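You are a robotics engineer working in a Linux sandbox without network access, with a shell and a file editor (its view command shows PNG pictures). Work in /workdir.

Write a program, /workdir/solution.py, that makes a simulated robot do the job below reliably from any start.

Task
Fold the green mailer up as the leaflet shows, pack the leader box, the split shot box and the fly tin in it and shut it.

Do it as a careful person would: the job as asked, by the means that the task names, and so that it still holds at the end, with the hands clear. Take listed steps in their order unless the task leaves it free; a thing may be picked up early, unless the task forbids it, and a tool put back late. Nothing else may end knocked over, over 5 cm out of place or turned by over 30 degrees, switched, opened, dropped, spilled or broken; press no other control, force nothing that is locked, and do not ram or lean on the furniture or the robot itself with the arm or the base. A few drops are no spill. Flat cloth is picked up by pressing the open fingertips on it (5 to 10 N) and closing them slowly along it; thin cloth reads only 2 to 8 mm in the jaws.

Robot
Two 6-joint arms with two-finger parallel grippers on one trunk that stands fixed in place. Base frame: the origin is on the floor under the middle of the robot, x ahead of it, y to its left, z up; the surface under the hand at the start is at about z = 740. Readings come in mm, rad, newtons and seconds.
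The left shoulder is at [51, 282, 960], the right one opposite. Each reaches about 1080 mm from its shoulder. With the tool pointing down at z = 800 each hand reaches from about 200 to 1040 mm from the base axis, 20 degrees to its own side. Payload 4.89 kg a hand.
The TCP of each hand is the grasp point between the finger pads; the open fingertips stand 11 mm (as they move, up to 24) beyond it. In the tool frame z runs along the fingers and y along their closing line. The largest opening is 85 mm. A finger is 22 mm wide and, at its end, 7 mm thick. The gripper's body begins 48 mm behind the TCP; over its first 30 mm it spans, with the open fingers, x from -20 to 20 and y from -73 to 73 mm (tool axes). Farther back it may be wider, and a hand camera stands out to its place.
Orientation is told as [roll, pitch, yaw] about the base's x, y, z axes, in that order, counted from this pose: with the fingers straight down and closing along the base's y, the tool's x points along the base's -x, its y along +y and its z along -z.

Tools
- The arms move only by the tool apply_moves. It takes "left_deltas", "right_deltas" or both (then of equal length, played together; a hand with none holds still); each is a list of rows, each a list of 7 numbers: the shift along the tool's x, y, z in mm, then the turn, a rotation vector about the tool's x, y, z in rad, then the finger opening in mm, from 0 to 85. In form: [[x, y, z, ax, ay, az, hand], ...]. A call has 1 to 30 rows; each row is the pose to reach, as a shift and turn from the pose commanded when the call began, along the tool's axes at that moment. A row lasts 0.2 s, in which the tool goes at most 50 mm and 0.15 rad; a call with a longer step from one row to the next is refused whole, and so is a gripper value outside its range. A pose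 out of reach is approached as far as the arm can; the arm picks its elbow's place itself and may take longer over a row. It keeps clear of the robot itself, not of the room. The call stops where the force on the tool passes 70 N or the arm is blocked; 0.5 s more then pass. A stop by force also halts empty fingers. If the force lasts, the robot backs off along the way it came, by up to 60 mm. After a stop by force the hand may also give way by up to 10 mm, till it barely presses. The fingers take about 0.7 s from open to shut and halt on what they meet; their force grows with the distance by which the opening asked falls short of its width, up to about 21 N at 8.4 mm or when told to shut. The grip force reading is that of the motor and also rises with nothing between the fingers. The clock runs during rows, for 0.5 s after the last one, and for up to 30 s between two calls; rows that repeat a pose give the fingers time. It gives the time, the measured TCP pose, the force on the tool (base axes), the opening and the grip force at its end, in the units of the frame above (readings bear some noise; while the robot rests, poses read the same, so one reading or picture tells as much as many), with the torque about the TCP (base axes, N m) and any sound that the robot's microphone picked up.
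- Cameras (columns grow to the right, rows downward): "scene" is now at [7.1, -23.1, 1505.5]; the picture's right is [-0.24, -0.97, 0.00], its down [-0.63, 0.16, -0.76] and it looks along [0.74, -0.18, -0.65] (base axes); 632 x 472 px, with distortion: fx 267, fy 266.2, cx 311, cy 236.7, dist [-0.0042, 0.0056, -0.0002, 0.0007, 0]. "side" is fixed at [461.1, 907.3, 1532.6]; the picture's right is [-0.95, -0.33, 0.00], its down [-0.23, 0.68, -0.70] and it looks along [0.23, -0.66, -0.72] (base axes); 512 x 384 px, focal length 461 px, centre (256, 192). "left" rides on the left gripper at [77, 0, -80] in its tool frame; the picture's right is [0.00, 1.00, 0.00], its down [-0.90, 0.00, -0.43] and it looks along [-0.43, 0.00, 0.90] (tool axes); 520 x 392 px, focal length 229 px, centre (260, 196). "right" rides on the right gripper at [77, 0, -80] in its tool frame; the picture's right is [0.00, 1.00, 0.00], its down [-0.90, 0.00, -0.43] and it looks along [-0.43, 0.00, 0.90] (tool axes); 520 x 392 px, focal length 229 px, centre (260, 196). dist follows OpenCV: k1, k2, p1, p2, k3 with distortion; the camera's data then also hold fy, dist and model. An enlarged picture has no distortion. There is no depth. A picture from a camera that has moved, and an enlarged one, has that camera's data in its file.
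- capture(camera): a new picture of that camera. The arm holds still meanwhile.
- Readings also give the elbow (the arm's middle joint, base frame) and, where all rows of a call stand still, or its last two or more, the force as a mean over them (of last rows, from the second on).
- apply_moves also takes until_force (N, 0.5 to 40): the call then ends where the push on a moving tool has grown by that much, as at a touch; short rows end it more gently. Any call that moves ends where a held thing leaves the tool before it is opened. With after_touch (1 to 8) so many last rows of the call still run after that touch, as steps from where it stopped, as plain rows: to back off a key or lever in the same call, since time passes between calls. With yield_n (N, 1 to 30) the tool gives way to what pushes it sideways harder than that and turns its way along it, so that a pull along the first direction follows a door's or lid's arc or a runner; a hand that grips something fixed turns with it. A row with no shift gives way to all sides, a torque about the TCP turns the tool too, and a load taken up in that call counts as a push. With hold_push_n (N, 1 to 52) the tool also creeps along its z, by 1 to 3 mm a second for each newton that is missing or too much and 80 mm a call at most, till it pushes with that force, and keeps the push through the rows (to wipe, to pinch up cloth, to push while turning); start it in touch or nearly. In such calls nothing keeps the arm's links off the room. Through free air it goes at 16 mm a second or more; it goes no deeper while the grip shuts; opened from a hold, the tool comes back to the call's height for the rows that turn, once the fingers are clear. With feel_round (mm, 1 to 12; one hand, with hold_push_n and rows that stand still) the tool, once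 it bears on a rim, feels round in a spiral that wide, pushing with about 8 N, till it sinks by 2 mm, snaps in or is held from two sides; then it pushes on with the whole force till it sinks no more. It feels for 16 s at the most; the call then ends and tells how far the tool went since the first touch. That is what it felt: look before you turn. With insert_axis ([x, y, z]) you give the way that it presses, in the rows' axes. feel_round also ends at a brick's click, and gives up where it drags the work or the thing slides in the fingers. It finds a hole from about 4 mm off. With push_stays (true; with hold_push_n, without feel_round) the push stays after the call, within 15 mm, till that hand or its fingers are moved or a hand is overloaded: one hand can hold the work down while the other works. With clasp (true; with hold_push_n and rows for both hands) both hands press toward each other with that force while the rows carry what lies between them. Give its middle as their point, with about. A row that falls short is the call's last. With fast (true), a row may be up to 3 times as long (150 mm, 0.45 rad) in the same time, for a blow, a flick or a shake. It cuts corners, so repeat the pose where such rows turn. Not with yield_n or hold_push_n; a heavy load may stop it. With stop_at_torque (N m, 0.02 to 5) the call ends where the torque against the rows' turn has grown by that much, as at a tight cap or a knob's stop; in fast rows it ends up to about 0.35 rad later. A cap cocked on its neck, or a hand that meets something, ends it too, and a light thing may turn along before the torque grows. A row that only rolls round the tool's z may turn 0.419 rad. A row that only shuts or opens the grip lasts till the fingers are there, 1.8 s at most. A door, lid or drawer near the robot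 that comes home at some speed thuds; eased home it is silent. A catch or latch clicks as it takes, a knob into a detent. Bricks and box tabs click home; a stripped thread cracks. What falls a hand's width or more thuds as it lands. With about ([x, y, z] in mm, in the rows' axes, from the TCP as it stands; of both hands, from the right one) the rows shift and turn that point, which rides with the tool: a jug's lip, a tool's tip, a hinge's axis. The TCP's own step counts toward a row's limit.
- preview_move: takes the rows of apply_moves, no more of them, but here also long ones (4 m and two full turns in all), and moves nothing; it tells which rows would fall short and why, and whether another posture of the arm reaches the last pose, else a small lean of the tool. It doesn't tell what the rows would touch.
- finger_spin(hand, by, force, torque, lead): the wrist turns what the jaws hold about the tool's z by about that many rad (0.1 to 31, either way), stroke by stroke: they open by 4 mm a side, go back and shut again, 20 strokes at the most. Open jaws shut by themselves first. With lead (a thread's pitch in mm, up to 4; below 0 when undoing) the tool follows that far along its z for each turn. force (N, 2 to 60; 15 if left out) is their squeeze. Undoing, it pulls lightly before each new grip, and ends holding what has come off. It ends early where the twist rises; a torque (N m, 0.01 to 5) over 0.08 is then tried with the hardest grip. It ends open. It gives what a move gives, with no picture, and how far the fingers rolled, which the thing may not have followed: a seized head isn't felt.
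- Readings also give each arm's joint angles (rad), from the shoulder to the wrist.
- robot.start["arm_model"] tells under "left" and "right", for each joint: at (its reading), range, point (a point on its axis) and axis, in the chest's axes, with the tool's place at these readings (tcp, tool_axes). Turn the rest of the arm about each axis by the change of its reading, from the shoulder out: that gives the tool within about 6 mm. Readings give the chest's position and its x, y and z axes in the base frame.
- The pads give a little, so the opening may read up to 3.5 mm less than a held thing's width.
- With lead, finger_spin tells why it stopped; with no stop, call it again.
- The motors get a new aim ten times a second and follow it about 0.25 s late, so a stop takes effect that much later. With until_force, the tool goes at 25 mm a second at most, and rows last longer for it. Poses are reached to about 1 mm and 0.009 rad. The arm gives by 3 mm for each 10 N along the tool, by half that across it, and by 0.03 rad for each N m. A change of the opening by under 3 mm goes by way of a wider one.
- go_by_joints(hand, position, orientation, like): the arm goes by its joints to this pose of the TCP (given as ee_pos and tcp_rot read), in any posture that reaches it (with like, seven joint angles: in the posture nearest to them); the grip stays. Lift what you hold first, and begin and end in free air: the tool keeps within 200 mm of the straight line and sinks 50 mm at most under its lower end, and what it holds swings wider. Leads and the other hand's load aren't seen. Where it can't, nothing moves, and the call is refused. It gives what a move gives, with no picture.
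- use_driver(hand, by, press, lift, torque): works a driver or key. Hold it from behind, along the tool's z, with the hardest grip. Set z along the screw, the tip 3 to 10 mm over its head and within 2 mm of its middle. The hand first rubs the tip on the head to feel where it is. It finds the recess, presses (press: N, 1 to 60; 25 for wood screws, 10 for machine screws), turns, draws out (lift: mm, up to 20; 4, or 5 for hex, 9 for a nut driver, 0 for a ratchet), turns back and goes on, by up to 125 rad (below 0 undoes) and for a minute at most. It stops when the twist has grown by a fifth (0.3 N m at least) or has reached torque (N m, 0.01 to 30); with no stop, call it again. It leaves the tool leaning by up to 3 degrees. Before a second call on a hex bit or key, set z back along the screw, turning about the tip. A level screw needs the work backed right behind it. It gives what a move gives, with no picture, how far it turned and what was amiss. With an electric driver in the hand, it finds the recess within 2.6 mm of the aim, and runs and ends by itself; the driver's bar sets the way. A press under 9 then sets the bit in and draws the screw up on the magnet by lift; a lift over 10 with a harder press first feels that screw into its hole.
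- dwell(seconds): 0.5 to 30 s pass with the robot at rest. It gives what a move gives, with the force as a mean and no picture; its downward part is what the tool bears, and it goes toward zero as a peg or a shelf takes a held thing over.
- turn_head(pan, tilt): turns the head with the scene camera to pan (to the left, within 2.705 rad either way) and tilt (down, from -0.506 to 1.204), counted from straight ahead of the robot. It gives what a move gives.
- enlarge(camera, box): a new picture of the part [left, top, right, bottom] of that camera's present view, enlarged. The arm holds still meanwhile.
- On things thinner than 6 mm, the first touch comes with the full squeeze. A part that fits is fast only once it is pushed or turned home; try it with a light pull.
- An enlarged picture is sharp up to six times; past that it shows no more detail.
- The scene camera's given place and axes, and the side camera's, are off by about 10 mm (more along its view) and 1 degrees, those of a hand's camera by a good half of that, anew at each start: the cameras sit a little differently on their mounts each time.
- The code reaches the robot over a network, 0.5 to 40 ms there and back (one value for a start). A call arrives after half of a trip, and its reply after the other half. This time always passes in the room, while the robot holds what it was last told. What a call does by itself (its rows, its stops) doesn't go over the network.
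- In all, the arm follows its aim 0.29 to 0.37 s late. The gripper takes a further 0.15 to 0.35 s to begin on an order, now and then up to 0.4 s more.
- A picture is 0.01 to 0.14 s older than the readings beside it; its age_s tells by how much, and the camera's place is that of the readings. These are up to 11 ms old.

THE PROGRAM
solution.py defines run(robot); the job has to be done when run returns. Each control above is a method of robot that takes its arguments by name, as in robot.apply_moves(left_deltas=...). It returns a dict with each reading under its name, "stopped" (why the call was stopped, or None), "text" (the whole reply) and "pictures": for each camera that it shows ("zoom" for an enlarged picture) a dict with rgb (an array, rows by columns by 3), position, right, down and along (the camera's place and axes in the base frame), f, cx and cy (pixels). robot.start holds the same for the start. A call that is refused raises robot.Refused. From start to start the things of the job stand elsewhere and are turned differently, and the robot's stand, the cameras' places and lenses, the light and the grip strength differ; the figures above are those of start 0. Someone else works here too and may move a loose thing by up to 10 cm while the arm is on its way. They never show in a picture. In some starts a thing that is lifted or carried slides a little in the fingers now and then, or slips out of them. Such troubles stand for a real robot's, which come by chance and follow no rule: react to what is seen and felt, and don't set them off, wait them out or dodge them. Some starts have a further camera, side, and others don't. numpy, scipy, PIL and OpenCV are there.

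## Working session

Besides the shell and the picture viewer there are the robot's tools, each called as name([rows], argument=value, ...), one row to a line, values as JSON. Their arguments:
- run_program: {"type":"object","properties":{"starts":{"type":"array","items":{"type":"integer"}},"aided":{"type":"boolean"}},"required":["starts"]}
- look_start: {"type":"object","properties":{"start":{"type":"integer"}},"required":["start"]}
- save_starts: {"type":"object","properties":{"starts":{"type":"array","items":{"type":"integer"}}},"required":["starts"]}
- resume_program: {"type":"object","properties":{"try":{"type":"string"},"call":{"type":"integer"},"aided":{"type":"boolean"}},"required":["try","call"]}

Start 0 reads:
time: 0.0
left_ee_pos: [559.7, 254.1, 983.4]
left_tcp_rot: [0.0, 0.0, 0.0]
left_ft_force: [-0.1, 0.0, 0.0]
left_ft_torque: [0.0, 0.01, 0.03]
left_finger_gap: 85.3
left_gripper_force: 0.1
left_joint angles: [0.063, 0.117, 0.0, 1.866, 1.983, 1.571, 0.063]
left_elbow: [109.9, 409.6, 1382.4]
right_ee_pos: [616.4, -254.8, 1031.8]
right_tcp_rot: [0.0, 0.0, 0.0]
right_ft_force: [-0.1, 0.3, -0.5]
right_ft_torque: [-0.01, 0.01, -0.02]
right_finger_gap: 85.4
right_gripper_force: 0.1
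right_joint angles: [0.056, 0.204, 0.0, 1.63, 1.836, 1.571, 0.056]
right_elbow: [147.2, -411.1, 1376.6]
chest position: [-0.0, 0.1, 959.9]
chest axes: [[1.0, -0.0002, 0.0], [0.0002, 1.0, 0.0], [0.0, 0.0, 1.0]]
head pan, tilt: [-0.243, 0.71]
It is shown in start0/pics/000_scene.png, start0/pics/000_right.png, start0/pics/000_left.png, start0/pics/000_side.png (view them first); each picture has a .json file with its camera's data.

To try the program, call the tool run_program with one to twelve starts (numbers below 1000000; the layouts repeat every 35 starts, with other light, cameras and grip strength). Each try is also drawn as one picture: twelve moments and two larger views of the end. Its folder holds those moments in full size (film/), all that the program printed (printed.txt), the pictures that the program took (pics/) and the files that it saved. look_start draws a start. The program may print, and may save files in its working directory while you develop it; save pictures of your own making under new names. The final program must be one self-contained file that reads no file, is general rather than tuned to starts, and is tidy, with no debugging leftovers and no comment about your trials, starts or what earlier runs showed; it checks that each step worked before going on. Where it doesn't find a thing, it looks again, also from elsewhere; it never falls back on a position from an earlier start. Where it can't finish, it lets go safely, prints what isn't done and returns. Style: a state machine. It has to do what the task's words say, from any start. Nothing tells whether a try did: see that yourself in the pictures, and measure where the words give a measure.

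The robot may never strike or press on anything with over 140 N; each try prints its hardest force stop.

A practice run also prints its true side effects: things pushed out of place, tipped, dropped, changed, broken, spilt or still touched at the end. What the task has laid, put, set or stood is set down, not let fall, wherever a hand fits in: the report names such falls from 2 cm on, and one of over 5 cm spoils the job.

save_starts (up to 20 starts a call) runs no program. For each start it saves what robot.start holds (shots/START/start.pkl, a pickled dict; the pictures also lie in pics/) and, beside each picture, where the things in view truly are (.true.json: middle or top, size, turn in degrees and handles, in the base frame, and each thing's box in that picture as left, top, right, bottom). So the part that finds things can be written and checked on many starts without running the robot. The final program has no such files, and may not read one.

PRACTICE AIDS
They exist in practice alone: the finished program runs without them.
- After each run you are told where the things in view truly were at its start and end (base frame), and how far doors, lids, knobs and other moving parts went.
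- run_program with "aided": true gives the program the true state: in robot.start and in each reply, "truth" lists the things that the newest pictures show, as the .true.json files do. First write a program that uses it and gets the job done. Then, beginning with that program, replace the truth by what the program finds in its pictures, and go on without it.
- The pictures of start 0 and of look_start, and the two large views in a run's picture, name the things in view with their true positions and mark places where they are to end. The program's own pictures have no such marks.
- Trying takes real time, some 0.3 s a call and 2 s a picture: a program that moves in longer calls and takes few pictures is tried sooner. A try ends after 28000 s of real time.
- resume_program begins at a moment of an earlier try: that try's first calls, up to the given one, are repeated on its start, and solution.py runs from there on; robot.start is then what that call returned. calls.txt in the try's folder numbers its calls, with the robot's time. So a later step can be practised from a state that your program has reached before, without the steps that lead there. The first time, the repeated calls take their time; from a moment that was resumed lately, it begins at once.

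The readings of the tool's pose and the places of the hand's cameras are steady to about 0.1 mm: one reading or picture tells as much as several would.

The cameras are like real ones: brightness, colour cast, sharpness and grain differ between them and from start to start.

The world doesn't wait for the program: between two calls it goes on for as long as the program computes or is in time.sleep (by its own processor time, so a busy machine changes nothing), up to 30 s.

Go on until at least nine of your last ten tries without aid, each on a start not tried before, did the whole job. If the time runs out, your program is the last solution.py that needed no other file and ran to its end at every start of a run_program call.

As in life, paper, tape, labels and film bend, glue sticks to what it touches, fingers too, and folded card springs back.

```bash
cd /workdir; ls -laR . | head -50; for f in start0/pics/*.json; do echo $f; cat $f; echo; done; nproc; free -g; python3 -V
```

```text
.:
total 16
drwxr-xr-x  4 agent agent 4096 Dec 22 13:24 .
drwxr-xr-x 22 root  root  4096 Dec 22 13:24 ..
drwxr-xr-x  2 agent agent 4096 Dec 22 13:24 pics
drwxr-xr-x  3 agent agent 4096 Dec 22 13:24 start0

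./pics:
total 8
drwxr-xr-x 2 agent agent 4096 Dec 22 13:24 .
drwxr-xr-x 4 agent agent 4096 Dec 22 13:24 ..

./start0:
total 12
drwxr-xr-x 3 agent agent 4096 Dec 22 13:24 .
drwxr-xr-x 4 agent agent 4096 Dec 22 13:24 ..
drwxr-xr-x 2 agent agent 4096 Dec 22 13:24 pics

./start0/pics:
total 1200
drwxr-xr-x 2 agent agent   4096 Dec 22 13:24 .
drwxr-xr-x 3 agent agent   4096 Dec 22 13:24 ..
-rw-r--r-- 1 agent agent    194 Jan  1  1970 000_left.json
-rw-r--r-- 1 agent agent 263849 Jan  1  1970 000_left.png
-rw-r--r-- 1 agent agent    195 Jan  1  1970 000_right.json
-rw-r--r-- 1 agent agent 266266 Jan  1  1970 000_right.png
-rw-r--r-- 1 agent agent    273 Jan  1  1970 000_scene.json
-rw-r--r-- 1 agent agent 381616 Jan  1  1970 000_scene.png
-rw-r--r-- 1 agent agent    194 Jan  1  1970 000_side.json
-rw-r--r-- 1 agent agent 280015 Jan  1  1970 000_side.png
start0/pics/000_left.json
{"position": [482.5, 255.0, 1062.3], "right": [0.0002, 1.0, -0.0014], "down": [0.9029, 0.0004, 0.4298], "along": [0.4298, -0.0013, -0.9029], "f": 228.8, "cx": 260.0, "cy": 196.0, "age_s": 0.019}
start0/pics/000_right.json
{"position": [539.6, -254.5, 1111.3], "right": [0.0001, 1.0, -0.0006], "down": [0.9028, 0.0003, 0.4299], "along": [0.4299, -0.0006, -0.9028], "f": 228.8, "cx": 260.0, "cy": 196.0, "age_s": 0.024}
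start0/pics/000_scene.json
{"position": [7.1, -23.1, 1505.5], "right": [-0.2407, -0.9706, 0.0], "down": [-0.6329, 0.157, -0.7582], "along": [0.7359, -0.1825, -0.6521], "f": 267.0, "cx": 311.0, "cy": 236.7, "fy": 266.2, "dist": [-0.0042, 0.0056, -0.0002, 0.0007, 0], "model": "radial", "age_s": 0.042}
start0/pics/000_side.json
{"position": [461.1, 907.3, 1532.6], "right": [-0.9457, -0.325, 0.0], "down": [-0.2327, 0.6771, -0.6981], "along": [0.2269, -0.6602, -0.716], "f": 461.0, "cx": 256.0, "cy": 192.0, "age_s": 0.07}
2
               total        used        free      shared  buff/cache   available
Mem:               3           0           3           0           0           3
Swap:              0           0           0
Python 3.13.15
```

View /workdir/start0/pics/000_scene.png

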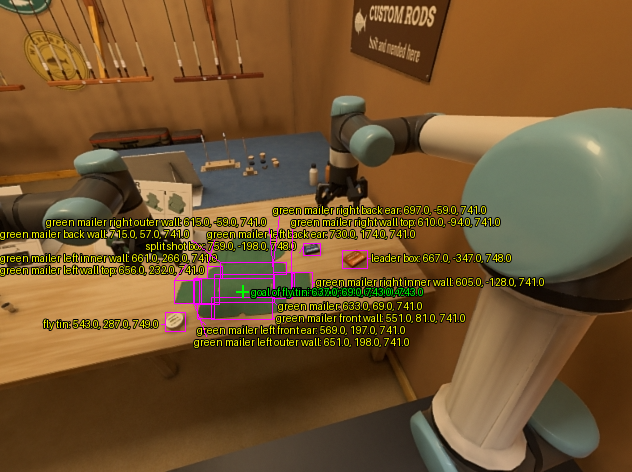

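View /workdir/start0/pics/000_right.png

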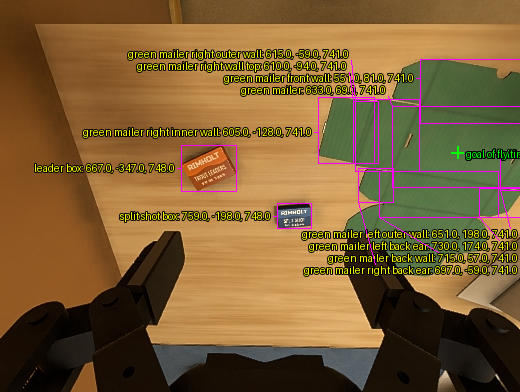

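View /workdir/start0/pics/000_left.png

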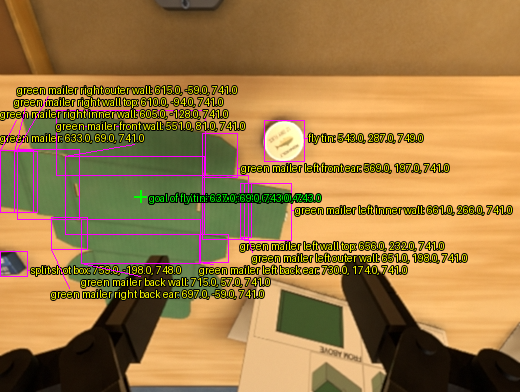

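View /workdir/start0/pics/000_side.png

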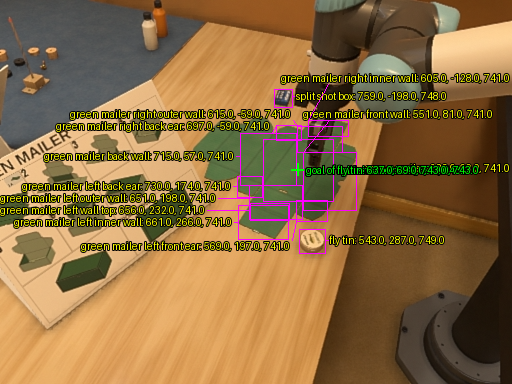

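save_starts(starts=[0,1,2,3,4,5,6,7,8,9,10,11,12,13,14,15,16,17,18,19])

```text
shots/0: start.pkl, pics/000_scene.true.json, pics/000_right.true.json, pics/000_left.true.json, pics/000_side.true.json
shots/1: start.pkl, pics/000_scene.true.json, pics/000_right.true.json, pics/000_left.true.json, pics/000_side.true.json
shots/2: start.pkl, pics/000_scene.true.json, pics/000_right.true.json, pics/000_left.true.json, pics/000_side.true.json
shots/3: start.pkl, pics/000_scene.true.json, pics/000_right.true.json, pics/000_left.true.json, pics/000_side.true.json
shots/4: start.pkl, pics/000_scene.true.json, pics/000_right.true.json, pics/000_left.true.json, pics/000_side.true.json
shots/5: start.pkl, pics/000_scene.true.json, pics/000_right.true.json, pics/000_left.true.json, pics/000_side.true.json
shots/6: start.pkl, pics/000_scene.true.json, pics/000_right.true.json, pics/000_left.true.json, pics/000_side.true.json
shots/7: start.pkl, pics/000_scene.true.json, pics/000_right.true.json, pics/000_left.true.json, pics/000_side.true.json
shots/8: start.pkl, pics/000_scene.true.json, pics/000_right.true.json, pics/000_left.true.json, pics/000_side.true.json
shots/9: start.pkl, pics/000_scene.true.json, pics/000_right.true.json, pics/000_left.true.json, pics/000_side.true.json
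shots/10: start.pkl, pics/000_scene.true.json, pics/000_right.true.json, pics/000_left.true.json, pics/000_side.true.json
shots/11: start.pkl, pics/000_scene.true.json, pics/000_right.true.json, pics/000_left.true.json, pics/000_side.true.json
shots/12: start.pkl, pics/000_scene.true.json, pics/000_right.true.json, pics/000_left.true.json, pics/000_side.true.json
shots/13: start.pkl, pics/000_scene.true.json, pics/000_right.true.json, pics/000_left.true.json, pics/000_side.true.json
shots/14: start.pkl, pics/000_scene.true.json, pics/000_right.true.json, pics/000_left.true.json, pics/000_side.true.json
shots/15: start.pkl, pics/000_scene.true.json, pics/000_right.true.json, pics/000_left.true.json, pics/000_side.true.json
shots/16: start.pkl, pics/000_scene.true.json, pics/000_right.true.json, pics/000_left.true.json, pics/000_side.true.json
shots/17: start.pkl, pics/000_scene.true.json, pics/000_right.true.json, pics/000_left.true.json, pics/000_side.true.json
shots/18: start.pkl, pics/000_scene.true.json, pics/000_right.true.json, pics/000_left.true.json, pics/000_side.true.json
shots/19: start.pkl, pics/000_scene.true.json, pics/000_right.true.json, pics/000_left.true.json, pics/000_side.true.json
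```

```bash
cd /workdir; ls -R shots | head -40; cat shots/0/pics/*scene.true.json
```

```text
shots:
0
1
10
11
12
13
14
15
16
17
18
19
2
3
4
5
6
7
8
9

shots/0:
pics
start.pkl

shots/0/pics:
000_left.json
000_left.png
000_left.true.json
000_right.json
000_right.png
000_right.true.json
000_scene.json
000_scene.png
000_scene.true.json
000_side.json
000_side.png
000_side.true.json

{"time_s": 0.0, "things": [{"name": "green mailer", "centre": [633.0, 69.0, 741.0], "size": [196.0, 103.0, 3.0], "yaw": -98.0, "tilt": 0, "foot_top_z": [740.0, 743.0], "box": [214, 274, 274, 302]}, {"name": "leader box", "centre": [667.0, -347.0, 748.0], "size": [75.0, 52.0, 17.0], "yaw": 115.0, "tilt": 0, "foot_top_z": [740.0, 757.0], "box": [342, 250, 367, 268]}, {"name": "green mailer inside", "top": [637.0, 69.0, 743.0], "size": [152.0, 76.0], "yaw": -98.0}, {"name": "split shot box", "centre": [759.0, -198.0, 748.0], "size": [60.0, 40.0, 17.0], "yaw": 96.0, "tilt": 0, "foot_top_z": [740.0, 757.0], "box": [303, 243, 320, 255]}, {"name": "fly tin", "centre": [543.0, 287.0, 749.0], "size": [53.0, 53.0, 18.0], "yaw": -57.0, "tilt": 0, "foot_top_z": [740.0, 758.0], "box": [165, 312, 185, 331]}, {"name": "green mailer left front ear", "centre": [569.0, 197.0, 741.0], "handles": [[575.0, 213.0, 741.0]], "moves": "turns", "axis": [0.99, -0.14, 0.0], "pivot": [564.0, 175.0, 741.0], "now": -0.0, "shut_open": [90.0, 0.0], "box": [197, 303, 214, 318]}, {"name": "green mailer left wall top", "centre": [656.0, 232.0, 741.0], "moves": "turns", "axis": [0.99, -0.14, 0.0], "pivot": [656.0, 229.0, 741.0], "now": -0.0, "shut_open": [90.0, 0.0], "box": [193, 279, 201, 303]}, {"name": "green mailer left inner wall", "centre": [661.0, 266.0, 741.0], "handles": [[665.0, 289.0, 741.0]], "moves": "turns", "axis":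 [0.99, -0.14, 0.0], "pivot": [657.0, 236.0, 741.0], "now": -0.0, "shut_open": [90.0, 0.0], "box": [174, 280, 199, 303]}, {"name": "green mailer left outer wall", "centre": [651.0, 198.0, 741.0], "moves": "turns", "axis": [0.99, -0.14, 0.0], "pivot": [647.0, 167.0, 741.0], "now": -0.0, "shut_open": [90.0, 0.0], "box": [194, 278, 219, 304]}, {"name": "green mailer front wall", "centre": [551.0, 81.0, 741.0], "moves": "turns", "axis": [0.14, 0.99, 0.0], "pivot": [582.0, 77.0, 741.0], "now": 0.0, "shut_open": [90.0, 0.0], "box": [211, 297, 272, 319]}, {"name": "green mailer left back ear", "centre": [730.0, 174.0, 741.0], "handles": [[729.0, 191.0, 741.0]], "moves": "turns", "axis": [0.99, -0.14, 0.0], "pivot": [729.0, 151.0, 741.0], "now": 0.0, "shut_open": [90.0, 0.0], "box": [207, 266, 222, 278]}, {"name": "green mailer right inner wall", "centre": [605.0, -128.0, 741.0], "handles": [[601.0, -151.0, 741.0]], "moves": "turns", "axis": [-0.99, 0.14, 0.0], "pivot": [609.0, -97.0, 741.0], "now": -0.0, "shut_open": [90.0, 0.0], "box": [292, 272, 312, 295]}, {"name": "green mailer right wall top", "centre": [610.0, -94.0, 741.0], "moves": "turns", "axis": [-0.99, 0.14, 0.0], "pivot": [610.0, -90.0, 741.0], "now": -0.0, "shut_open": [90.0, 0.0], "box": [291, 273, 294, 295]}, {"name": "green mailer back wall", "centre": [715.0, 57.0, 741.0], "moves": "turns", "axis": [-0.14, -0.99, 0.0], "pivot": [684.0, 62.0, 741.0], "now": -0.0, "shut_open": [90.0, 0.0], "box": [220, 262, 273, 278]}, {"name": "green mailer right outer wall", "centre": [615.0, -59.0, 741.0], "moves": "turns", "axis": [-0.99, 0.14, 0.0], "pivot": [619.0, -28.0, 741.0], "now": -0.0, "shut_open": [90.0, 0.0], "box": [273, 272, 292, 298]}, {"name": "green mailer right back ear", "centre": [697.0, -59.0, 741.0], "handles":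 [[691.0, -75.0, 741.0]], "moves": "turns", "axis": [-0.99, 0.14, 0.0], "pivot": [702.0, -37.0, 741.0], "now": 0.0, "shut_open": [90.0, 0.0], "box": [273, 262, 286, 274]}]}
```

save_starts(starts=[20,21,22,23,24,25,26,27,28,29,30,31,32,33,34])

```text
shots/20: start.pkl, pics/000_scene.true.json, pics/000_right.true.json, pics/000_left.true.json, pics/000_side.true.json
shots/21: start.pkl, pics/000_scene.true.json, pics/000_right.true.json, pics/000_left.true.json, pics/000_side.true.json
shots/22: start.pkl, pics/000_scene.true.json, pics/000_right.true.json, pics/000_left.true.json, pics/000_side.true.json
shots/23: start.pkl, pics/000_scene.true.json, pics/000_right.true.json, pics/000_left.true.json, pics/000_side.true.json
shots/24: start.pkl, pics/000_scene.true.json, pics/000_right.true.json, pics/000_left.true.json, pics/000_side.true.json
shots/25: start.pkl, pics/000_scene.true.json, pics/000_right.true.json, pics/000_left.true.json, pics/000_side.true.json
shots/26: start.pkl, pics/000_scene.true.json, pics/000_right.true.json, pics/000_left.true.json, pics/000_side.true.json
shots/27: start.pkl, pics/000_scene.true.json, pics/000_right.true.json, pics/000_left.true.json, pics/000_side.true.json
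shots/28: start.pkl, pics/000_scene.true.json, pics/000_right.true.json, pics/000_left.true.json, pics/000_side.true.json
shots/29: start.pkl, pics/000_scene.true.json, pics/000_right.true.json, pics/000_left.true.json, pics/000_side.true.json
shots/30: start.pkl, pics/000_scene.true.json, pics/000_right.true.json, pics/000_left.true.json, pics/000_side.true.json
shots/31: start.pkl, pics/000_scene.true.json, pics/000_right.true.json, pics/000_left.true.json, pics/000_side.true.json
shots/32: start.pkl, pics/000_scene.true.json, pics/000_right.true.json, pics/000_left.true.json, pics/000_side.true.json
shots/33: start.pkl, pics/000_scene.true.json, pics/000_right.true.json, pics/000_left.true.json, pics/000_side.true.json
shots/34: start.pkl, pics/000_scene.true.json, pics/000_right.true.json, pics/000_left.true.json, pics/000_side.true.json
```

```bash
cd /workdir; cat > dump.py <<'E'
import json,glob,sys,pickle
for s in range(35):
    T={}
    for f in glob.glob(f'shots/{s}/pics/*.true.json'):
        for t in json.load(open(f))['things']: T[t['name']]=t
    if len(sys.argv)>1 and s==int(sys.argv[1]):
        for t in T.values(): print({k:v for k,v in t.items() if k!='box'})
    print(s, len(glob.glob(f'shots/{s}/pics/*.true.json')), len(T),[(n[:5],T[n]['centre'],T[n]['size'],T[n]['yaw']) for n in ['green mailer','leader box','split shot box','fly tin'] if n in T], [n for n in T if not n.startswith('green mailer') and n not in ['leader box','split shot box','fly tin']])
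E
python3 dump.py 1
python3 -c "
import pickle
d=pickle.load(open('shots/0/start.pkl','rb'))
for k,v in d.items():
    if k!='pictures': print(k,v)
for k,v in d['pictures'].items(): print(k,{a:b for a,b in v.items() if a!='rgb'})
"
```

```text
0 4 16 [('green', [633.0, 69.0, 741.0], [196.0, 103.0, 3.0], -98.0), ('leade', [667.0, -347.0, 748.0], [75.0, 52.0, 17.0], 115.0), ('split', [759.0, -198.0, 748.0], [60.0, 40.0, 17.0], 96.0), ('fly t', [543.0, 287.0, 749.0], [53.0, 53.0, 18.0], -57.0)] []
{'name': 'green mailer', 'centre': [739.0, -25.0, 741.0], 'size': [196.0, 103.0, 3.0], 'yaw': -82.0, 'tilt': 0, 'foot_top_z': [740.0, 743.0]}
{'name': 'leader box', 'centre': [696.0, -384.0, 748.0], 'size': [75.0, 52.0, 17.0], 'yaw': 115.0, 'tilt': 0, 'foot_top_z': [740.0, 757.0]}
{'name': 'green mailer inside', 'top': [743.0, -24.0, 743.0], 'size': [152.0, 76.0], 'yaw': -82.0}
{'name': 'split shot box', 'centre': [944.0, -184.0, 748.0], 'size': [60.0, 40.0, 17.0], 'yaw': 8.0, 'tilt': 0, 'foot_top_z': [740.0, 757.0]}
{'name': 'fly tin', 'centre': [740.0, 278.0, 749.0], 'size': [53.0, 53.0, 18.0], 'yaw': -171.0, 'tilt': 0, 'foot_top_z': [740.0, 758.0]}
{'name': 'green mailer right inner wall', 'centre': [768.0, -221.0, 741.0], 'handles': [[771.0, -245.0, 741.0]], 'moves': 'turns', 'axis': [-0.99, -0.15, 0.0], 'pivot': [763.0, -191.0, 741.0], 'now': -0.0, 'shut_open': [90.0, 0.0]}
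{'name': 'green mailer left inner wall', 'centre': [710.0, 172.0, 741.0], 'handles': [[707.0, 195.0, 741.0]], 'moves': 'turns', 'axis': [0.99, 0.15, 0.0], 'pivot': [714.0, 142.0, 741.0], 'now': -0.0, 'shut_open': [90.0, 0.0]}
{'name': 'green mailer right wall top', 'centre': [763.0, -188.0, 741.0], 'moves': 'turns', 'axis': [-0.99, -0.15, 0.0], 'pivot': [762.0, -184.0, 741.0], 'now': -0.0, 'shut_open': [90.0, 0.0]}
{'name': 'green mailer right front ear', 'centre': [675.0, -153.0, 741.0], 'handles': [[681.0, -169.0, 741.0]], 'moves': 'turns', 'axis': [-0.99, -0.15, 0.0], 'pivot': [670.0, -131.0, 741.0], 'now': -0.0, 'shut_open': [90.0, 0.0]}
{'name': 'green mailer left wall top', 'centre': [715.0, 138.0, 741.0], 'moves': 'turns', 'axis': [0.99, 0.15, 0.0], 'pivot': [715.0, 135.0, 741.0], 'now': -0.0, 'shut_open': [90.0, 0.0]}
{'name': 'green mailer right outer wall', 'centre': [758.0, -153.0, 741.0], 'moves': 'turns', 'axis': [-0.99, -0.15, 0.0], 'pivot': [753.0, -122.0, 741.0], 'now': -0.0, 'shut_open': [90.0, 0.0]}
{'name': 'green mailer left outer wall', 'centre': [720.0, 104.0, 741.0], 'moves': 'turns', 'axis': [0.99, 0.15, 0.0], 'pivot': [725.0, 72.0, 741.0], 'now': -0.0, 'shut_open': [90.0, 0.0]}
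{'name': 'green mailer left front ear', 'centre': [641.0, 80.0, 741.0], 'handles': [[642.0, 97.0, 741.0]], 'moves': 'turns', 'axis': [0.99, 0.15, 0.0], 'pivot': [642.0, 57.0, 741.0], 'now': -0.0, 'shut_open': [90.0, 0.0]}
{'name': 'green mailer right back ear', 'centre': [837.0, -129.0, 741.0], 'handles': [[835.0, -146.0, 741.0]], 'moves': 'turns', 'axis': [-0.99, -0.15, 0.0], 'pivot': [835.0, -106.0, 741.0], 'now': 0.0, 'shut_open': [90.0, 0.0]}
{'name': 'green mailer left back ear', 'centre': [802.0, 103.0, 741.0], 'handles': [[796.0, 119.0, 741.0]], 'moves': 'turns', 'axis': [0.99, 0.15, 0.0], 'pivot': [808.0, 81.0, 741.0], 'now': 0.0, 'shut_open': [90.0, 0.0]}
{'name': 'green mailer front wall', 'centre': [657.0, -37.0, 741.0], 'moves': 'turns', 'axis': [-0.15, 0.99, 0.0], 'pivot': [688.0, -32.0, 741.0], 'now': 0.0, 'shut_open': [90.0, 0.0]}
1 4 16 [('green', [739.0, -25.0, 741.0], [196.0, 103.0, 3.0], -82.0), ('leade', [696.0, -384.0, 748.0], [75.0, 52.0, 17.0], 115.0), ('split', [944.0, -184.0, 748.0], [60.0, 40.0, 17.0], 8.0), ('fly t', [740.0, 278.0, 749.0], [53.0, 53.0, 18.0], -171.0)] []
2 4 16 [('green', [805.0, -32.0, 741.0], [196.0, 103.0, 3.0], 80.0), ('leade', [713.0, -408.0, 748.0], [75.0, 52.0, 17.0], -128.0), ('split', [834.0, -323.0, 748.0], [60.0, 40.0, 17.0], 2.0), ('fly t', [583.0, 183.0, 749.0], [53.0, 53.0, 18.0], 17.0)] []
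3 4 16 [('green', [753.0, -4.0, 741.0], [196.0, 103.0, 3.0], 141.0), ('leade', [664.0, -339.0, 748.0], [75.0, 52.0, 17.0], 14.0), ('split', [820.0, -250.0, 748.0], [60.0, 40.0, 17.0], -170.0), ('fly t', [723.0, 216.0, 749.0], [53.0, 53.0, 18.0], -39.0)] []
4 4 16 [('green', [675.0, 159.0, 741.0], [196.0, 103.0, 3.0], -160.0), ('leade', [682.0, -210.0, 748.0], [75.0, 52.0, 17.0], 10.0), ('split', [580.0, -143.0, 748.0], [60.0, 40.0, 17.0], -114.0), ('fly t', [709.0, 431.0, 749.0], [53.0, 53.0, 18.0], 128.0)] []
5 4 16 [('green', [765.0, -19.0, 741.0], [196.0, 103.0, 3.0], -124.0), ('leade', [616.0, -345.0, 748.0], [75.0, 52.0, 17.0], -46.0), ('split', [894.0, -396.0, 748.0], [60.0, 40.0, 17.0], 38.0), ('fly t', [668.0, 283.0, 749.0], [53.0, 53.0, 18.0], -165.0)] []
6 4 16 [('green', [740.0, -78.0, 741.0], [196.0, 103.0, 3.0], -150.0), ('leade', [604.0, -413.0, 748.0], [75.0, 52.0, 17.0], -26.0), ('split', [552.0, -302.0, 748.0], [60.0, 40.0, 17.0], 162.0), ('fly t', [712.0, 246.0, 749.0], [53.0, 53.0, 18.0], 113.0)] []
7 4 16 [('green', [819.0, -82.0, 741.0], [196.0, 103.0, 3.0], 146.0), ('leade', [708.0, -434.0, 748.0], [75.0, 52.0, 17.0], -52.0), ('split', [891.0, -367.0, 748.0], [60.0, 40.0, 17.0], 75.0), ('fly t', [674.0, 174.0, 749.0], [53.0, 53.0, 18.0], 63.0)] []
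8 4 16 [('green', [692.0, 40.0, 741.0], [196.0, 103.0, 3.0], -69.0), ('leade', [747.0, -356.0, 748.0], [75.0, 52.0, 17.0], -46.0), ('split', [807.0, -257.0, 748.0], [60.0, 40.0, 17.0], -22.0), ('fly t', [688.0, 438.0, 749.0], [53.0, 53.0, 18.0], -112.0)] []
9 4 16 [('green', [746.0, -3.0, 741.0], [196.0, 103.0, 3.0], -92.0), ('leade', [547.0, -225.0, 748.0], [75.0, 52.0, 17.0], 116.0), ('split', [800.0, -312.0, 748.0], [60.0, 40.0, 17.0], 157.0), ('fly t', [534.0, 261.0, 749.0], [53.0, 53.0, 18.0], 149.0)] []
10 4 16 [('green', [653.0, -237.0, 741.0], [196.0, 103.0, 3.0], -43.0), ('leade', [485.0, -360.0, 748.0], [75.0, 52.0, 17.0], 27.0), ('split', [600.0, -468.0, 748.0], [60.0, 40.0, 17.0], 31.0), ('fly t', [537.0, 67.0, 749.0], [53.0, 53.0, 18.0], 178.0)] []
11 4 16 [('green', [649.0, -63.0, 741.0], [196.0, 103.0, 3.0], -120.0), ('leade', [724.0, -434.0, 748.0], [75.0, 52.0, 17.0], 94.0), ('split', [629.0, -364.0, 748.0], [60.0, 40.0, 17.0], 140.0), ('fly t', [753.0, 302.0, 749.0], [53.0, 53.0, 18.0], -10.0)] []
12 4 16 [('green', [760.0, 53.0, 741.0], [196.0, 103.0, 3.0], 56.0), ('leade', [643.0, -317.0, 748.0], [75.0, 52.0, 17.0], -18.0), ('split', [741.0, -194.0, 748.0], [60.0, 40.0, 17.0], -128.0), ('fly t', [715.0, 374.0, 749.0], [53.0, 53.0, 18.0], 127.0)] []
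13 4 16 [('green', [684.0, -109.0, 741.0], [196.0, 103.0, 3.0], -145.0), ('leade', [544.0, -482.0, 748.0], [75.0, 52.0, 17.0], -9.0), ('split', [786.0, -547.0, 748.0], [60.0, 40.0, 17.0], 166.0), ('fly t', [535.0, 153.0, 749.0], [53.0, 53.0, 18.0], -132.0)] []
14 4 16 [('green', [564.0, -38.0, 741.0], [196.0, 103.0, 3.0], -91.0), ('leade', [702.0, -238.0, 748.0], [75.0, 52.0, 17.0], -26.0), ('split', [647.0, -340.0, 748.0], [60.0, 40.0, 17.0], 49.0), ('fly t', [546.0, 331.0, 749.0], [53.0, 53.0, 18.0], 174.0)] ['mailer leaflet']
15 4 16 [('green', [666.0, -58.0, 741.0], [196.0, 103.0, 3.0], -102.0), ('leade', [815.0, -301.0, 748.0], [75.0, 52.0, 17.0], 52.0), ('split', [925.0, -334.0, 748.0], [60.0, 40.0, 17.0], -27.0), ('fly t', [710.0, 382.0, 749.0], [53.0, 53.0, 18.0], -134.0)] []
16 4 16 [('green', [701.0, -79.0, 741.0], [196.0, 103.0, 3.0], -95.0), ('leade', [863.0, -352.0, 748.0], [75.0, 52.0, 17.0], 107.0), ('split', [573.0, -371.0, 748.0], [60.0, 40.0, 17.0], -164.0), ('fly t', [615.0, 174.0, 749.0], [53.0, 53.0, 18.0], -50.0)] []
17 4 16 [('green', [772.0, 68.0, 741.0], [196.0, 103.0, 3.0], -140.0), ('leade', [672.0, -310.0, 748.0], [75.0, 52.0, 17.0], 75.0), ('split', [706.0, -165.0, 748.0], [60.0, 40.0, 17.0], -58.0), ('fly t', [710.0, 320.0, 749.0], [53.0, 53.0, 18.0], -179.0)] []
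18 4 16 [('green', [732.0, 24.0, 741.0], [196.0, 103.0, 3.0], -163.0), ('leade', [728.0, -404.0, 748.0], [75.0, 52.0, 17.0], 125.0), ('split', [891.0, -374.0, 748.0], [60.0, 40.0, 17.0], -62.0), ('fly t', [599.0, 160.0, 749.0], [53.0, 53.0, 18.0], -34.0)] []
19 4 15 [('green', [777.0, -72.0, 741.0], [196.0, 103.0, 3.0], -57.0), ('leade', [756.0, -331.0, 748.0], [75.0, 52.0, 17.0], 151.0), ('split', [655.0, -242.0, 748.0], [60.0, 40.0, 17.0], -103.0), ('fly t', [861.0, 244.0, 749.0], [53.0, 53.0, 18.0], -161.0)] []
20 4 16 [('green', [659.0, -28.0, 741.0], [196.0, 103.0, 3.0], -104.0), ('leade', [701.0, -481.0, 748.0], [75.0, 52.0, 17.0], -141.0), ('split', [759.0, -265.0, 748.0], [60.0, 40.0, 17.0], -18.0), ('fly t', [783.0, 213.0, 749.0], [53.0, 53.0, 18.0], 15.0)] []
21 4 16 [('green', [758.0, -212.0, 741.0], [196.0, 103.0, 3.0], -65.0), ('leade', [578.0, -313.0, 748.0], [75.0, 52.0, 17.0], 80.0), ('split', [735.0, -455.0, 748.0], [60.0, 40.0, 17.0], 26.0), ('fly t', [630.0, 77.0, 749.0], [53.0, 53.0, 18.0], 23.0)] []
22 4 16 [('green', [826.0, -21.0, 741.0], [196.0, 103.0, 3.0], 58.0), ('leade', [650.0, -374.0, 748.0], [75.0, 52.0, 17.0], 104.0), ('split', [848.0, -363.0, 748.0], [60.0, 40.0, 17.0], -115.0), ('fly t', [874.0, 404.0, 749.0], [53.0, 53.0, 18.0], 45.0)] []
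23 4 16 [('green', [631.0, 25.0, 741.0], [196.0, 103.0, 3.0], -18.0), ('leade', [725.0, -244.0, 748.0], [75.0, 52.0, 17.0], 116.0), ('split', [831.0, -344.0, 748.0], [60.0, 40.0, 17.0], -173.0), ('fly t', [616.0, 413.0, 749.0], [53.0, 53.0, 18.0], -51.0)] []
24 4 16 [('green', [544.0, 1.0, 741.0], [196.0, 103.0, 3.0], -82.0), ('leade', [688.0, -179.0, 748.0], [75.0, 52.0, 17.0], 113.0), ('split', [504.0, -317.0, 748.0], [60.0, 40.0, 17.0], 64.0), ('fly t', [630.0, 387.0, 749.0], [53.0, 53.0, 18.0], -95.0)] []
25 4 16 [('green', [737.0, 76.0, 741.0], [196.0, 103.0, 3.0], -151.0), ('leade', [691.0, -220.0, 748.0], [75.0, 52.0, 17.0], 150.0), ('split', [783.0, -254.0, 748.0], [60.0, 40.0, 17.0], -81.0), ('fly t', [677.0, 246.0, 749.0], [53.0, 53.0, 18.0], -169.0)] []
26 4 16 [('green', [623.0, 82.0, 741.0], [196.0, 103.0, 3.0], -70.0), ('leade', [591.0, -262.0, 748.0], [75.0, 52.0, 17.0], 134.0), ('split', [777.0, -183.0, 748.0], [60.0, 40.0, 17.0], 29.0), ('fly t', [564.0, 366.0, 749.0], [53.0, 53.0, 18.0], -126.0)] []
27 4 16 [('green', [610.0, 52.0, 741.0], [196.0, 103.0, 3.0], -119.0), ('leade', [916.0, -261.0, 748.0], [75.0, 52.0, 17.0], -6.0), ('split', [605.0, -205.0, 748.0], [60.0, 40.0, 17.0], 146.0), ('fly t', [635.0, 335.0, 749.0], [53.0, 53.0, 18.0], 179.0)] []
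28 4 16 [('green', [769.0, 71.0, 741.0], [196.0, 103.0, 3.0], -170.0), ('leade', [676.0, -364.0, 748.0], [75.0, 52.0, 17.0], -19.0), ('split', [915.0, -307.0, 748.0], [60.0, 40.0, 17.0], -163.0), ('fly t', [700.0, 383.0, 749.0], [53.0, 53.0, 18.0], -41.0)] []
29 4 16 [('green', [740.0, -94.0, 741.0], [196.0, 103.0, 3.0], 11.0), ('leade', [705.0, -423.0, 748.0], [75.0, 52.0, 17.0], -18.0), ('split', [567.0, -308.0, 748.0], [60.0, 40.0, 17.0], -33.0), ('fly t', [573.0, 261.0, 749.0], [53.0, 53.0, 18.0], -75.0)] []
30 4 16 [('green', [732.0, -120.0, 741.0], [196.0, 103.0, 3.0], 33.0), ('leade', [613.0, -334.0, 748.0], [75.0, 52.0, 17.0], 64.0), ('split', [799.0, -376.0, 748.0], [60.0, 40.0, 17.0], 60.0), ('fly t', [702.0, 314.0, 749.0], [53.0, 53.0, 18.0], 6.0)] []
31 4 16 [('green', [668.0, -9.0, 741.0], [196.0, 103.0, 3.0], -121.0), ('leade', [682.0, -274.0, 748.0], [75.0, 52.0, 17.0], -162.0), ('split', [839.0, -326.0, 748.0], [60.0, 40.0, 17.0], 90.0), ('fly t', [711.0, 365.0, 749.0], [53.0, 53.0, 18.0], 36.0)] []
32 4 16 [('green', [546.0, -46.0, 741.0], [196.0, 103.0, 3.0], -65.0), ('leade', [558.0, -376.0, 748.0], [75.0, 52.0, 17.0], -11.0), ('split', [760.0, -236.0, 748.0], [60.0, 40.0, 17.0], -4.0), ('fly t', [776.0, 227.0, 749.0], [53.0, 53.0, 18.0], -67.0)] []
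33 4 16 [('green', [812.0, -54.0, 741.0], [196.0, 103.0, 3.0], 37.0), ('leade', [739.0, -436.0, 748.0], [75.0, 52.0, 17.0], 46.0), ('split', [752.0, -327.0, 748.0], [60.0, 40.0, 17.0], 67.0), ('fly t', [663.0, 251.0, 749.0], [53.0, 53.0, 18.0], -17.0)] []
34 4 16 [('green', [676.0, 68.0, 741.0], [196.0, 103.0, 3.0], -67.0), ('leade', [643.0, -300.0, 748.0], [75.0, 52.0, 17.0], -21.0), ('split', [773.0, -311.0, 748.0], [60.0, 40.0, 17.0], -122.0), ('fly t', [642.0, 392.0, 749.0], [53.0, 53.0, 18.0], 78.0)] []
stopped None
text time: 0.0
left_ee_pos: [559.7, 254.1, 983.4]
left_tcp_rot: [0.0, 0.0, 0.0]
left_ft_force: [-0.1, 0.0, 0.0]
left_ft_torque: [0.0, 0.01, 0.03]
left_finger_gap: 85.3
left_gripper_force: 0.1
left_joint angles: [0.063, 0.117, 0.0, 1.866, 1.983, 1.571, 0.063]
left_elbow: [109.9, 409.6, 1382.4]
right_ee_pos: [616.4, -254.8, 1031.8]
right_tcp_rot: [0.0, 0.0, 0.0]
right_ft_force: [-0.1, 0.3, -0.5]
right_ft_torque: [-0.01, 0.01, -0.02]
right_finger_gap: 85.4
right_gripper_force: 0.1
right_joint angles: [0.056, 0.204, 0.0, 1.63, 1.836, 1.571, 0.056]
right_elbow: [147.2, -411.1, 1376.6]
chest position: [-0.0, 0.1, 959.9]
chest axes: [[1.0, -0.0002, 0.0], [0.0002, 1.0, 0.0], [0.0, 0.0, 1.0]]
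head pan, tilt: [-0.243, 0.71]
time 0.0
left_ee_pos [559.7, 254.1, 983.4]
left_tcp_rot [0.0, 0.0, 0.0]
left_ft_force [-0.1, 0.0, 0.0]
left_ft_torque [0.0, 0.01, 0.03]
left_finger_gap 85.3
left_gripper_force 0.1
left_joint angles [0.063, 0.117, 0.0, 1.866, 1.983, 1.571, 0.063]
left_elbow [109.9, 409.6, 1382.4]
right_ee_pos [616.4, -254.8, 1031.8]
right_tcp_rot [0.0, 0.0, 0.0]
right_ft_force [-0.1, 0.3, -0.5]
right_ft_torque [-0.01, 0.01, -0.02]
right_finger_gap 85.4
right_gripper_force 0.1
right_joint angles [0.056, 0.204, 0.0, 1.63, 1.836, 1.571, 0.056]
right_elbow [147.2, -411.1, 1376.6]
chest position [-0.0, 0.1, 959.9]
chest axes [[1.0, -0.0002, 0.0], [0.0002, 1.0, 0.0], [0.0, 0.0, 1.0]]
head pan, tilt [-0.243, 0.71]
arm_model {'left': {'at': [0.06248, 0.11711, 0.0, 1.86488, 1.98234, 1.57045, 0.06248], 'range': [[-2.96706, 2.96706], [-1.65806, 1.95477], [0.0, 0.0], [0.03491, 2.86234], [-1.15192, 4.76475], [-2.96706, 2.96706], [-3.05433, 3.05433]], 'point': [[60.0, 420.0, 0.0], [51.4, 282.3, 0.0], [51.4, 282.3, 0.0], [109.1, 409.9, 422.1], [467.7, 387.5, 265.4], [459.8, 260.8, 265.4], [559.6, 254.5, 165.4]], 'axis': [[0.0, 0.0, -1.0], [0.0624, 0.9981, 0.0], [0.0, 0.0, 0.0], [0.0624, 0.9981, 0.0], [-0.0624, -0.9981, 0.0], [0.9981, -0.0624, 0.0003], [-0.0003, 0.0004, 1.0]], 'slides': [False, False, False, False, False, False, False], 'tcp': [559.7, 254.4, 23.4], 'tool_axes': [[-1.0, 0.0, -0.0003], [0.0, 1.0, -0.0004], [0.0003, -0.0004, -1.0]]}, 'right': {'at': [0.05568, 0.20473, 0.0, 1.63066, 1.83539, 1.5708, 0.05585], 'range': [[-2.96706, 2.96706], [-1.65806, 1.95477], [0.0, 0.0], [0.03491, 2.86234], [-1.15192, 4.76475], [-2.96706, 2.96706], [-3.05433, 3.05433]], 'point': [[60.0, -420.0, 0.0], [52.3, -282.2, 0.0], [52.3, -282.2, 0.0], [145.9, -408.2, 416.1], [523.6, -387.1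, 313.6], [516.6, -260.3, 313.6], [616.4, -254.8, 213.6]], 'axis': [[0.0, 0.0, 1.0], [-0.0557, 0.9984, 0.0], [0.0, 0.0, 0.0], [-0.0557, 0.9984, 0.0], [0.0557, -0.9984, 0.0], [-0.9984, -0.0557, -0.0001], [0.0001, 0.0, -1.0]], 'slides': [False, False, False, False, False, False, False], 'tcp': [616.4, -254.8, 71.6], 'tool_axes': [[-1.0, 0.0002, -0.0001], [0.0002, 1.0, 0.0], [0.0001, 0.0, -1.0]]}}
scene {'position': array([   7.1,  -23.1, 1505.5]), 'right': array([-0.2407, -0.9706,  0.    ]), 'down': array([-0.6329,  0.157 , -0.7582]), 'along': array([ 0.7359, -0.1825, -0.6521]), 'f': 267.0, 'cx': 311.0, 'cy': 236.7, 'fy': 266.2, 'dist': array([-0.0042,  0.0056, -0.0002,  0.0007,  0.    ]), 'model': 'radial', 'age_s': 0.042}
right {'position': array([ 539.6, -254.5, 1111.3]), 'right': array([ 1.e-04,  1.e+00, -6.e-04]), 'down': array([9.028e-01, 3.000e-04, 4.299e-01]), 'along': array([ 4.299e-01, -6.000e-04, -9.028e-01]), 'f': 228.8, 'cx': 260.0, 'cy': 196.0, 'age_s': 0.024}
left {'position': array([ 482.5,  255. , 1062.3]), 'right': array([ 2.0e-04,  1.0e+00, -1.4e-03]), 'down': array([9.029e-01, 4.000e-04, 4.298e-01]), 'along': array([ 0.4298, -0.0013, -0.9029]), 'f': 228.8, 'cx': 260.0, 'cy': 196.0, 'age_s': 0.019}
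side {'position': array([ 461.1,  907.3, 1532.6]), 'right': array([-0.9457, -0.325 ,  0.    ]), 'down': array([-0.2327,  0.6771, -0.6981]), 'along': array([ 0.2269, -0.6602, -0.716 ]), 'f': 461.0, 'cx': 256.0, 'cy': 192.0, 'age_s': 0.07}
```

```bash
cd /workdir; mkdir -p my; cat > mont.py <<'E'
import pickle,numpy as np
from PIL import Image,ImageDraw
for k in range(0,35,12):
    W=Image.new('RGB',(1896,4*330))
    for i,s in enumerate(range(k,min(k+12,35))):
        d=pickle.load(open(f'shots/{s}/start.pkl','rb'))
        im=Image.fromarray(d['pictures']['scene']['rgb']).crop((0,90,632,420))
        ImageDraw.Draw(im).text((5,5),str(s),fill='white')
        W.paste(im,(i%3*632,i//3*330))
    W.save(f'my/m{k}.png')
E
python3 mont.py
```

```text
(no output)
```

View /workdir/my/m0.png

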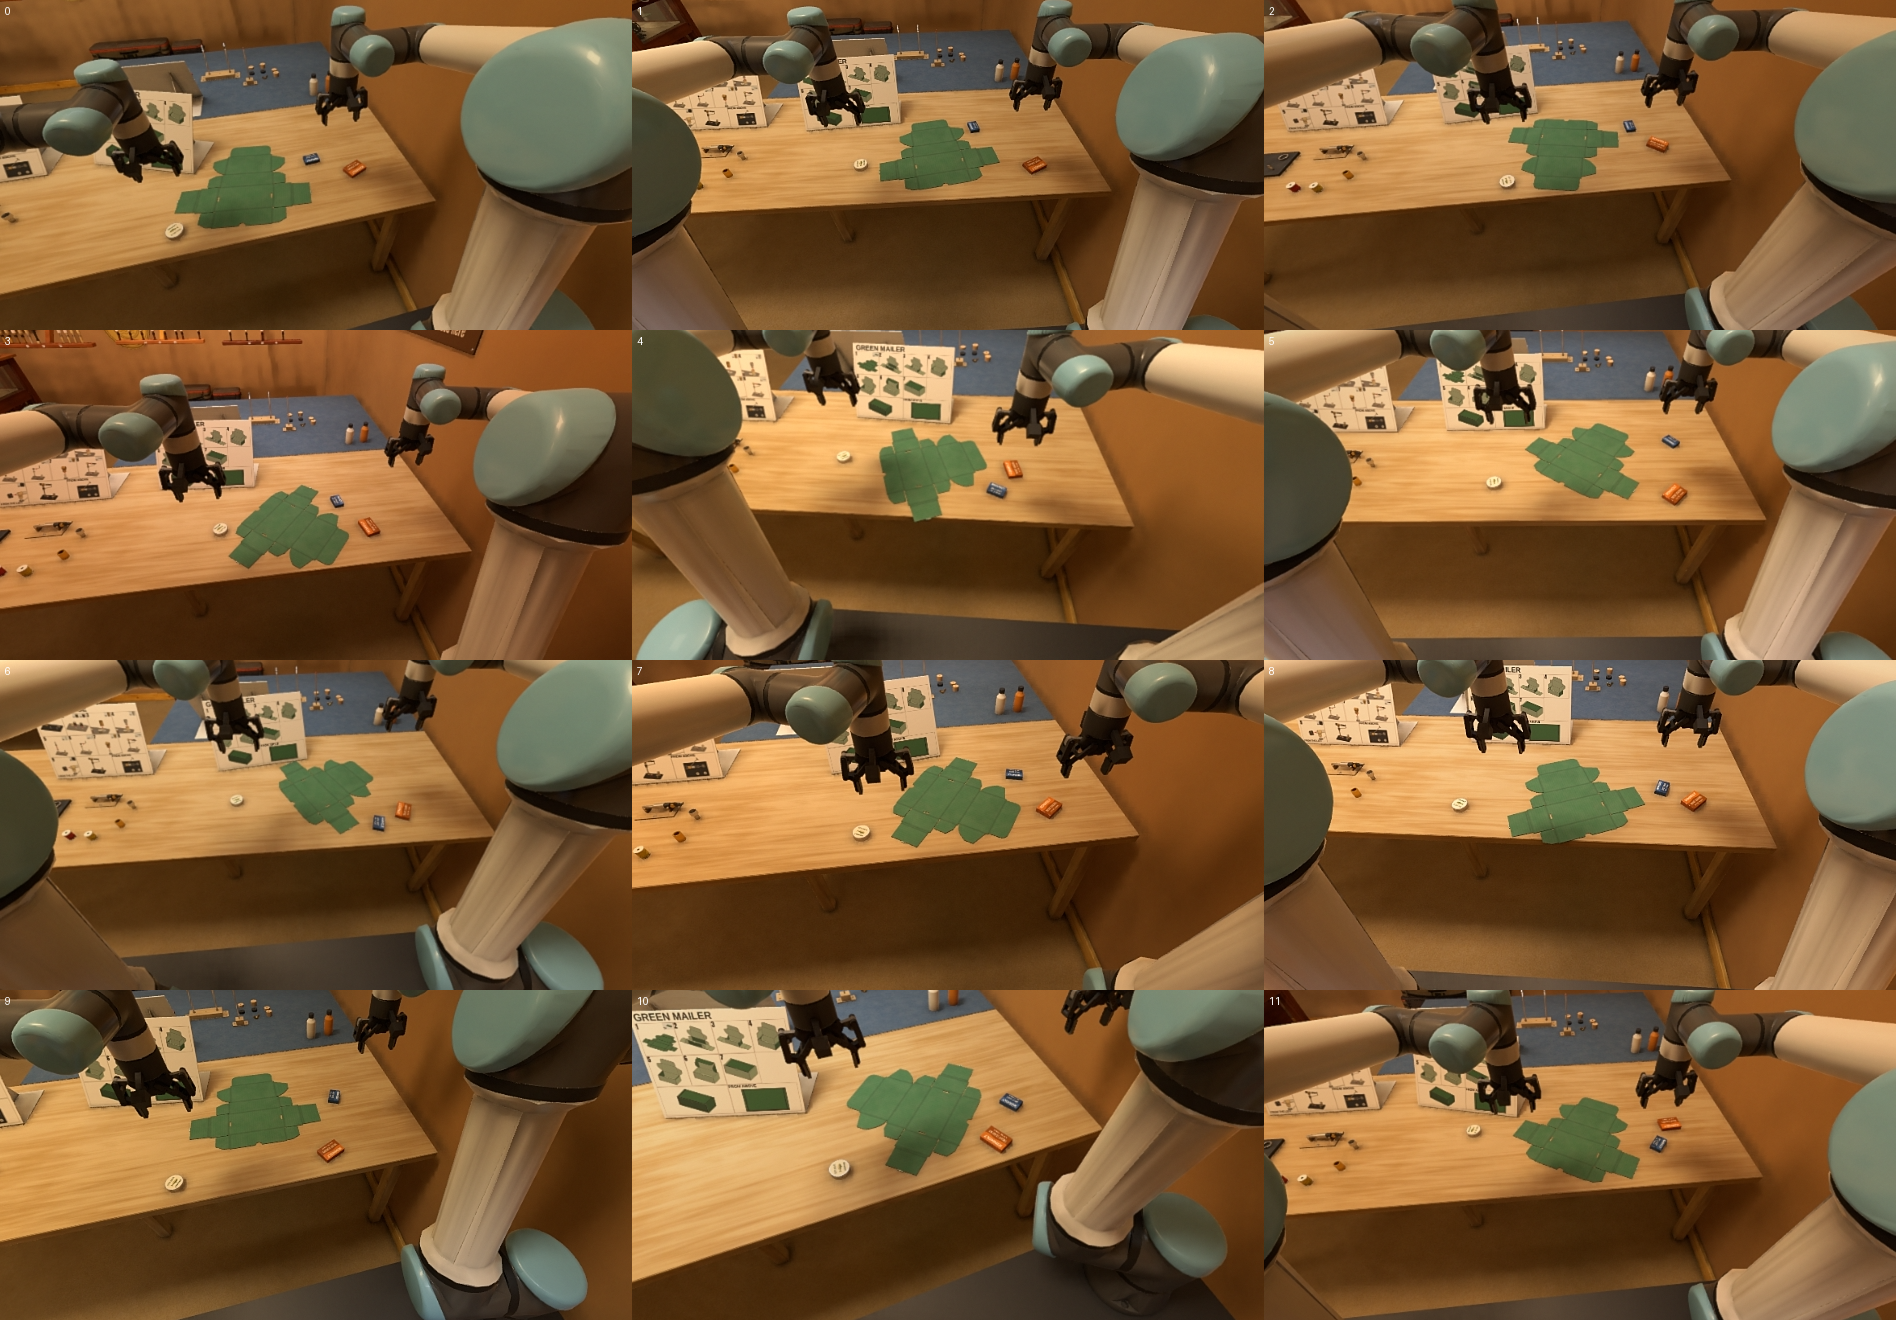

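```bash
cd /workdir; cat > solution.py <<'E'
def run(robot):
    r=robot.enlarge(camera='scene',box=[212,95,332,190]); print(r['text'])
    for b in ([218,108,272,148],[268,108,326,150],[218,130,272,170],[260,130,326,186],[218,150,272,190]):
        robot.enlarge(camera='scene',box=b)
    robot.enlarge(camera='scene',box=[235,180,370,285])
    robot.capture(camera='side')
    for t in robot.start.get('truth',[]): print(t)
E
```

```text
(no output)
```

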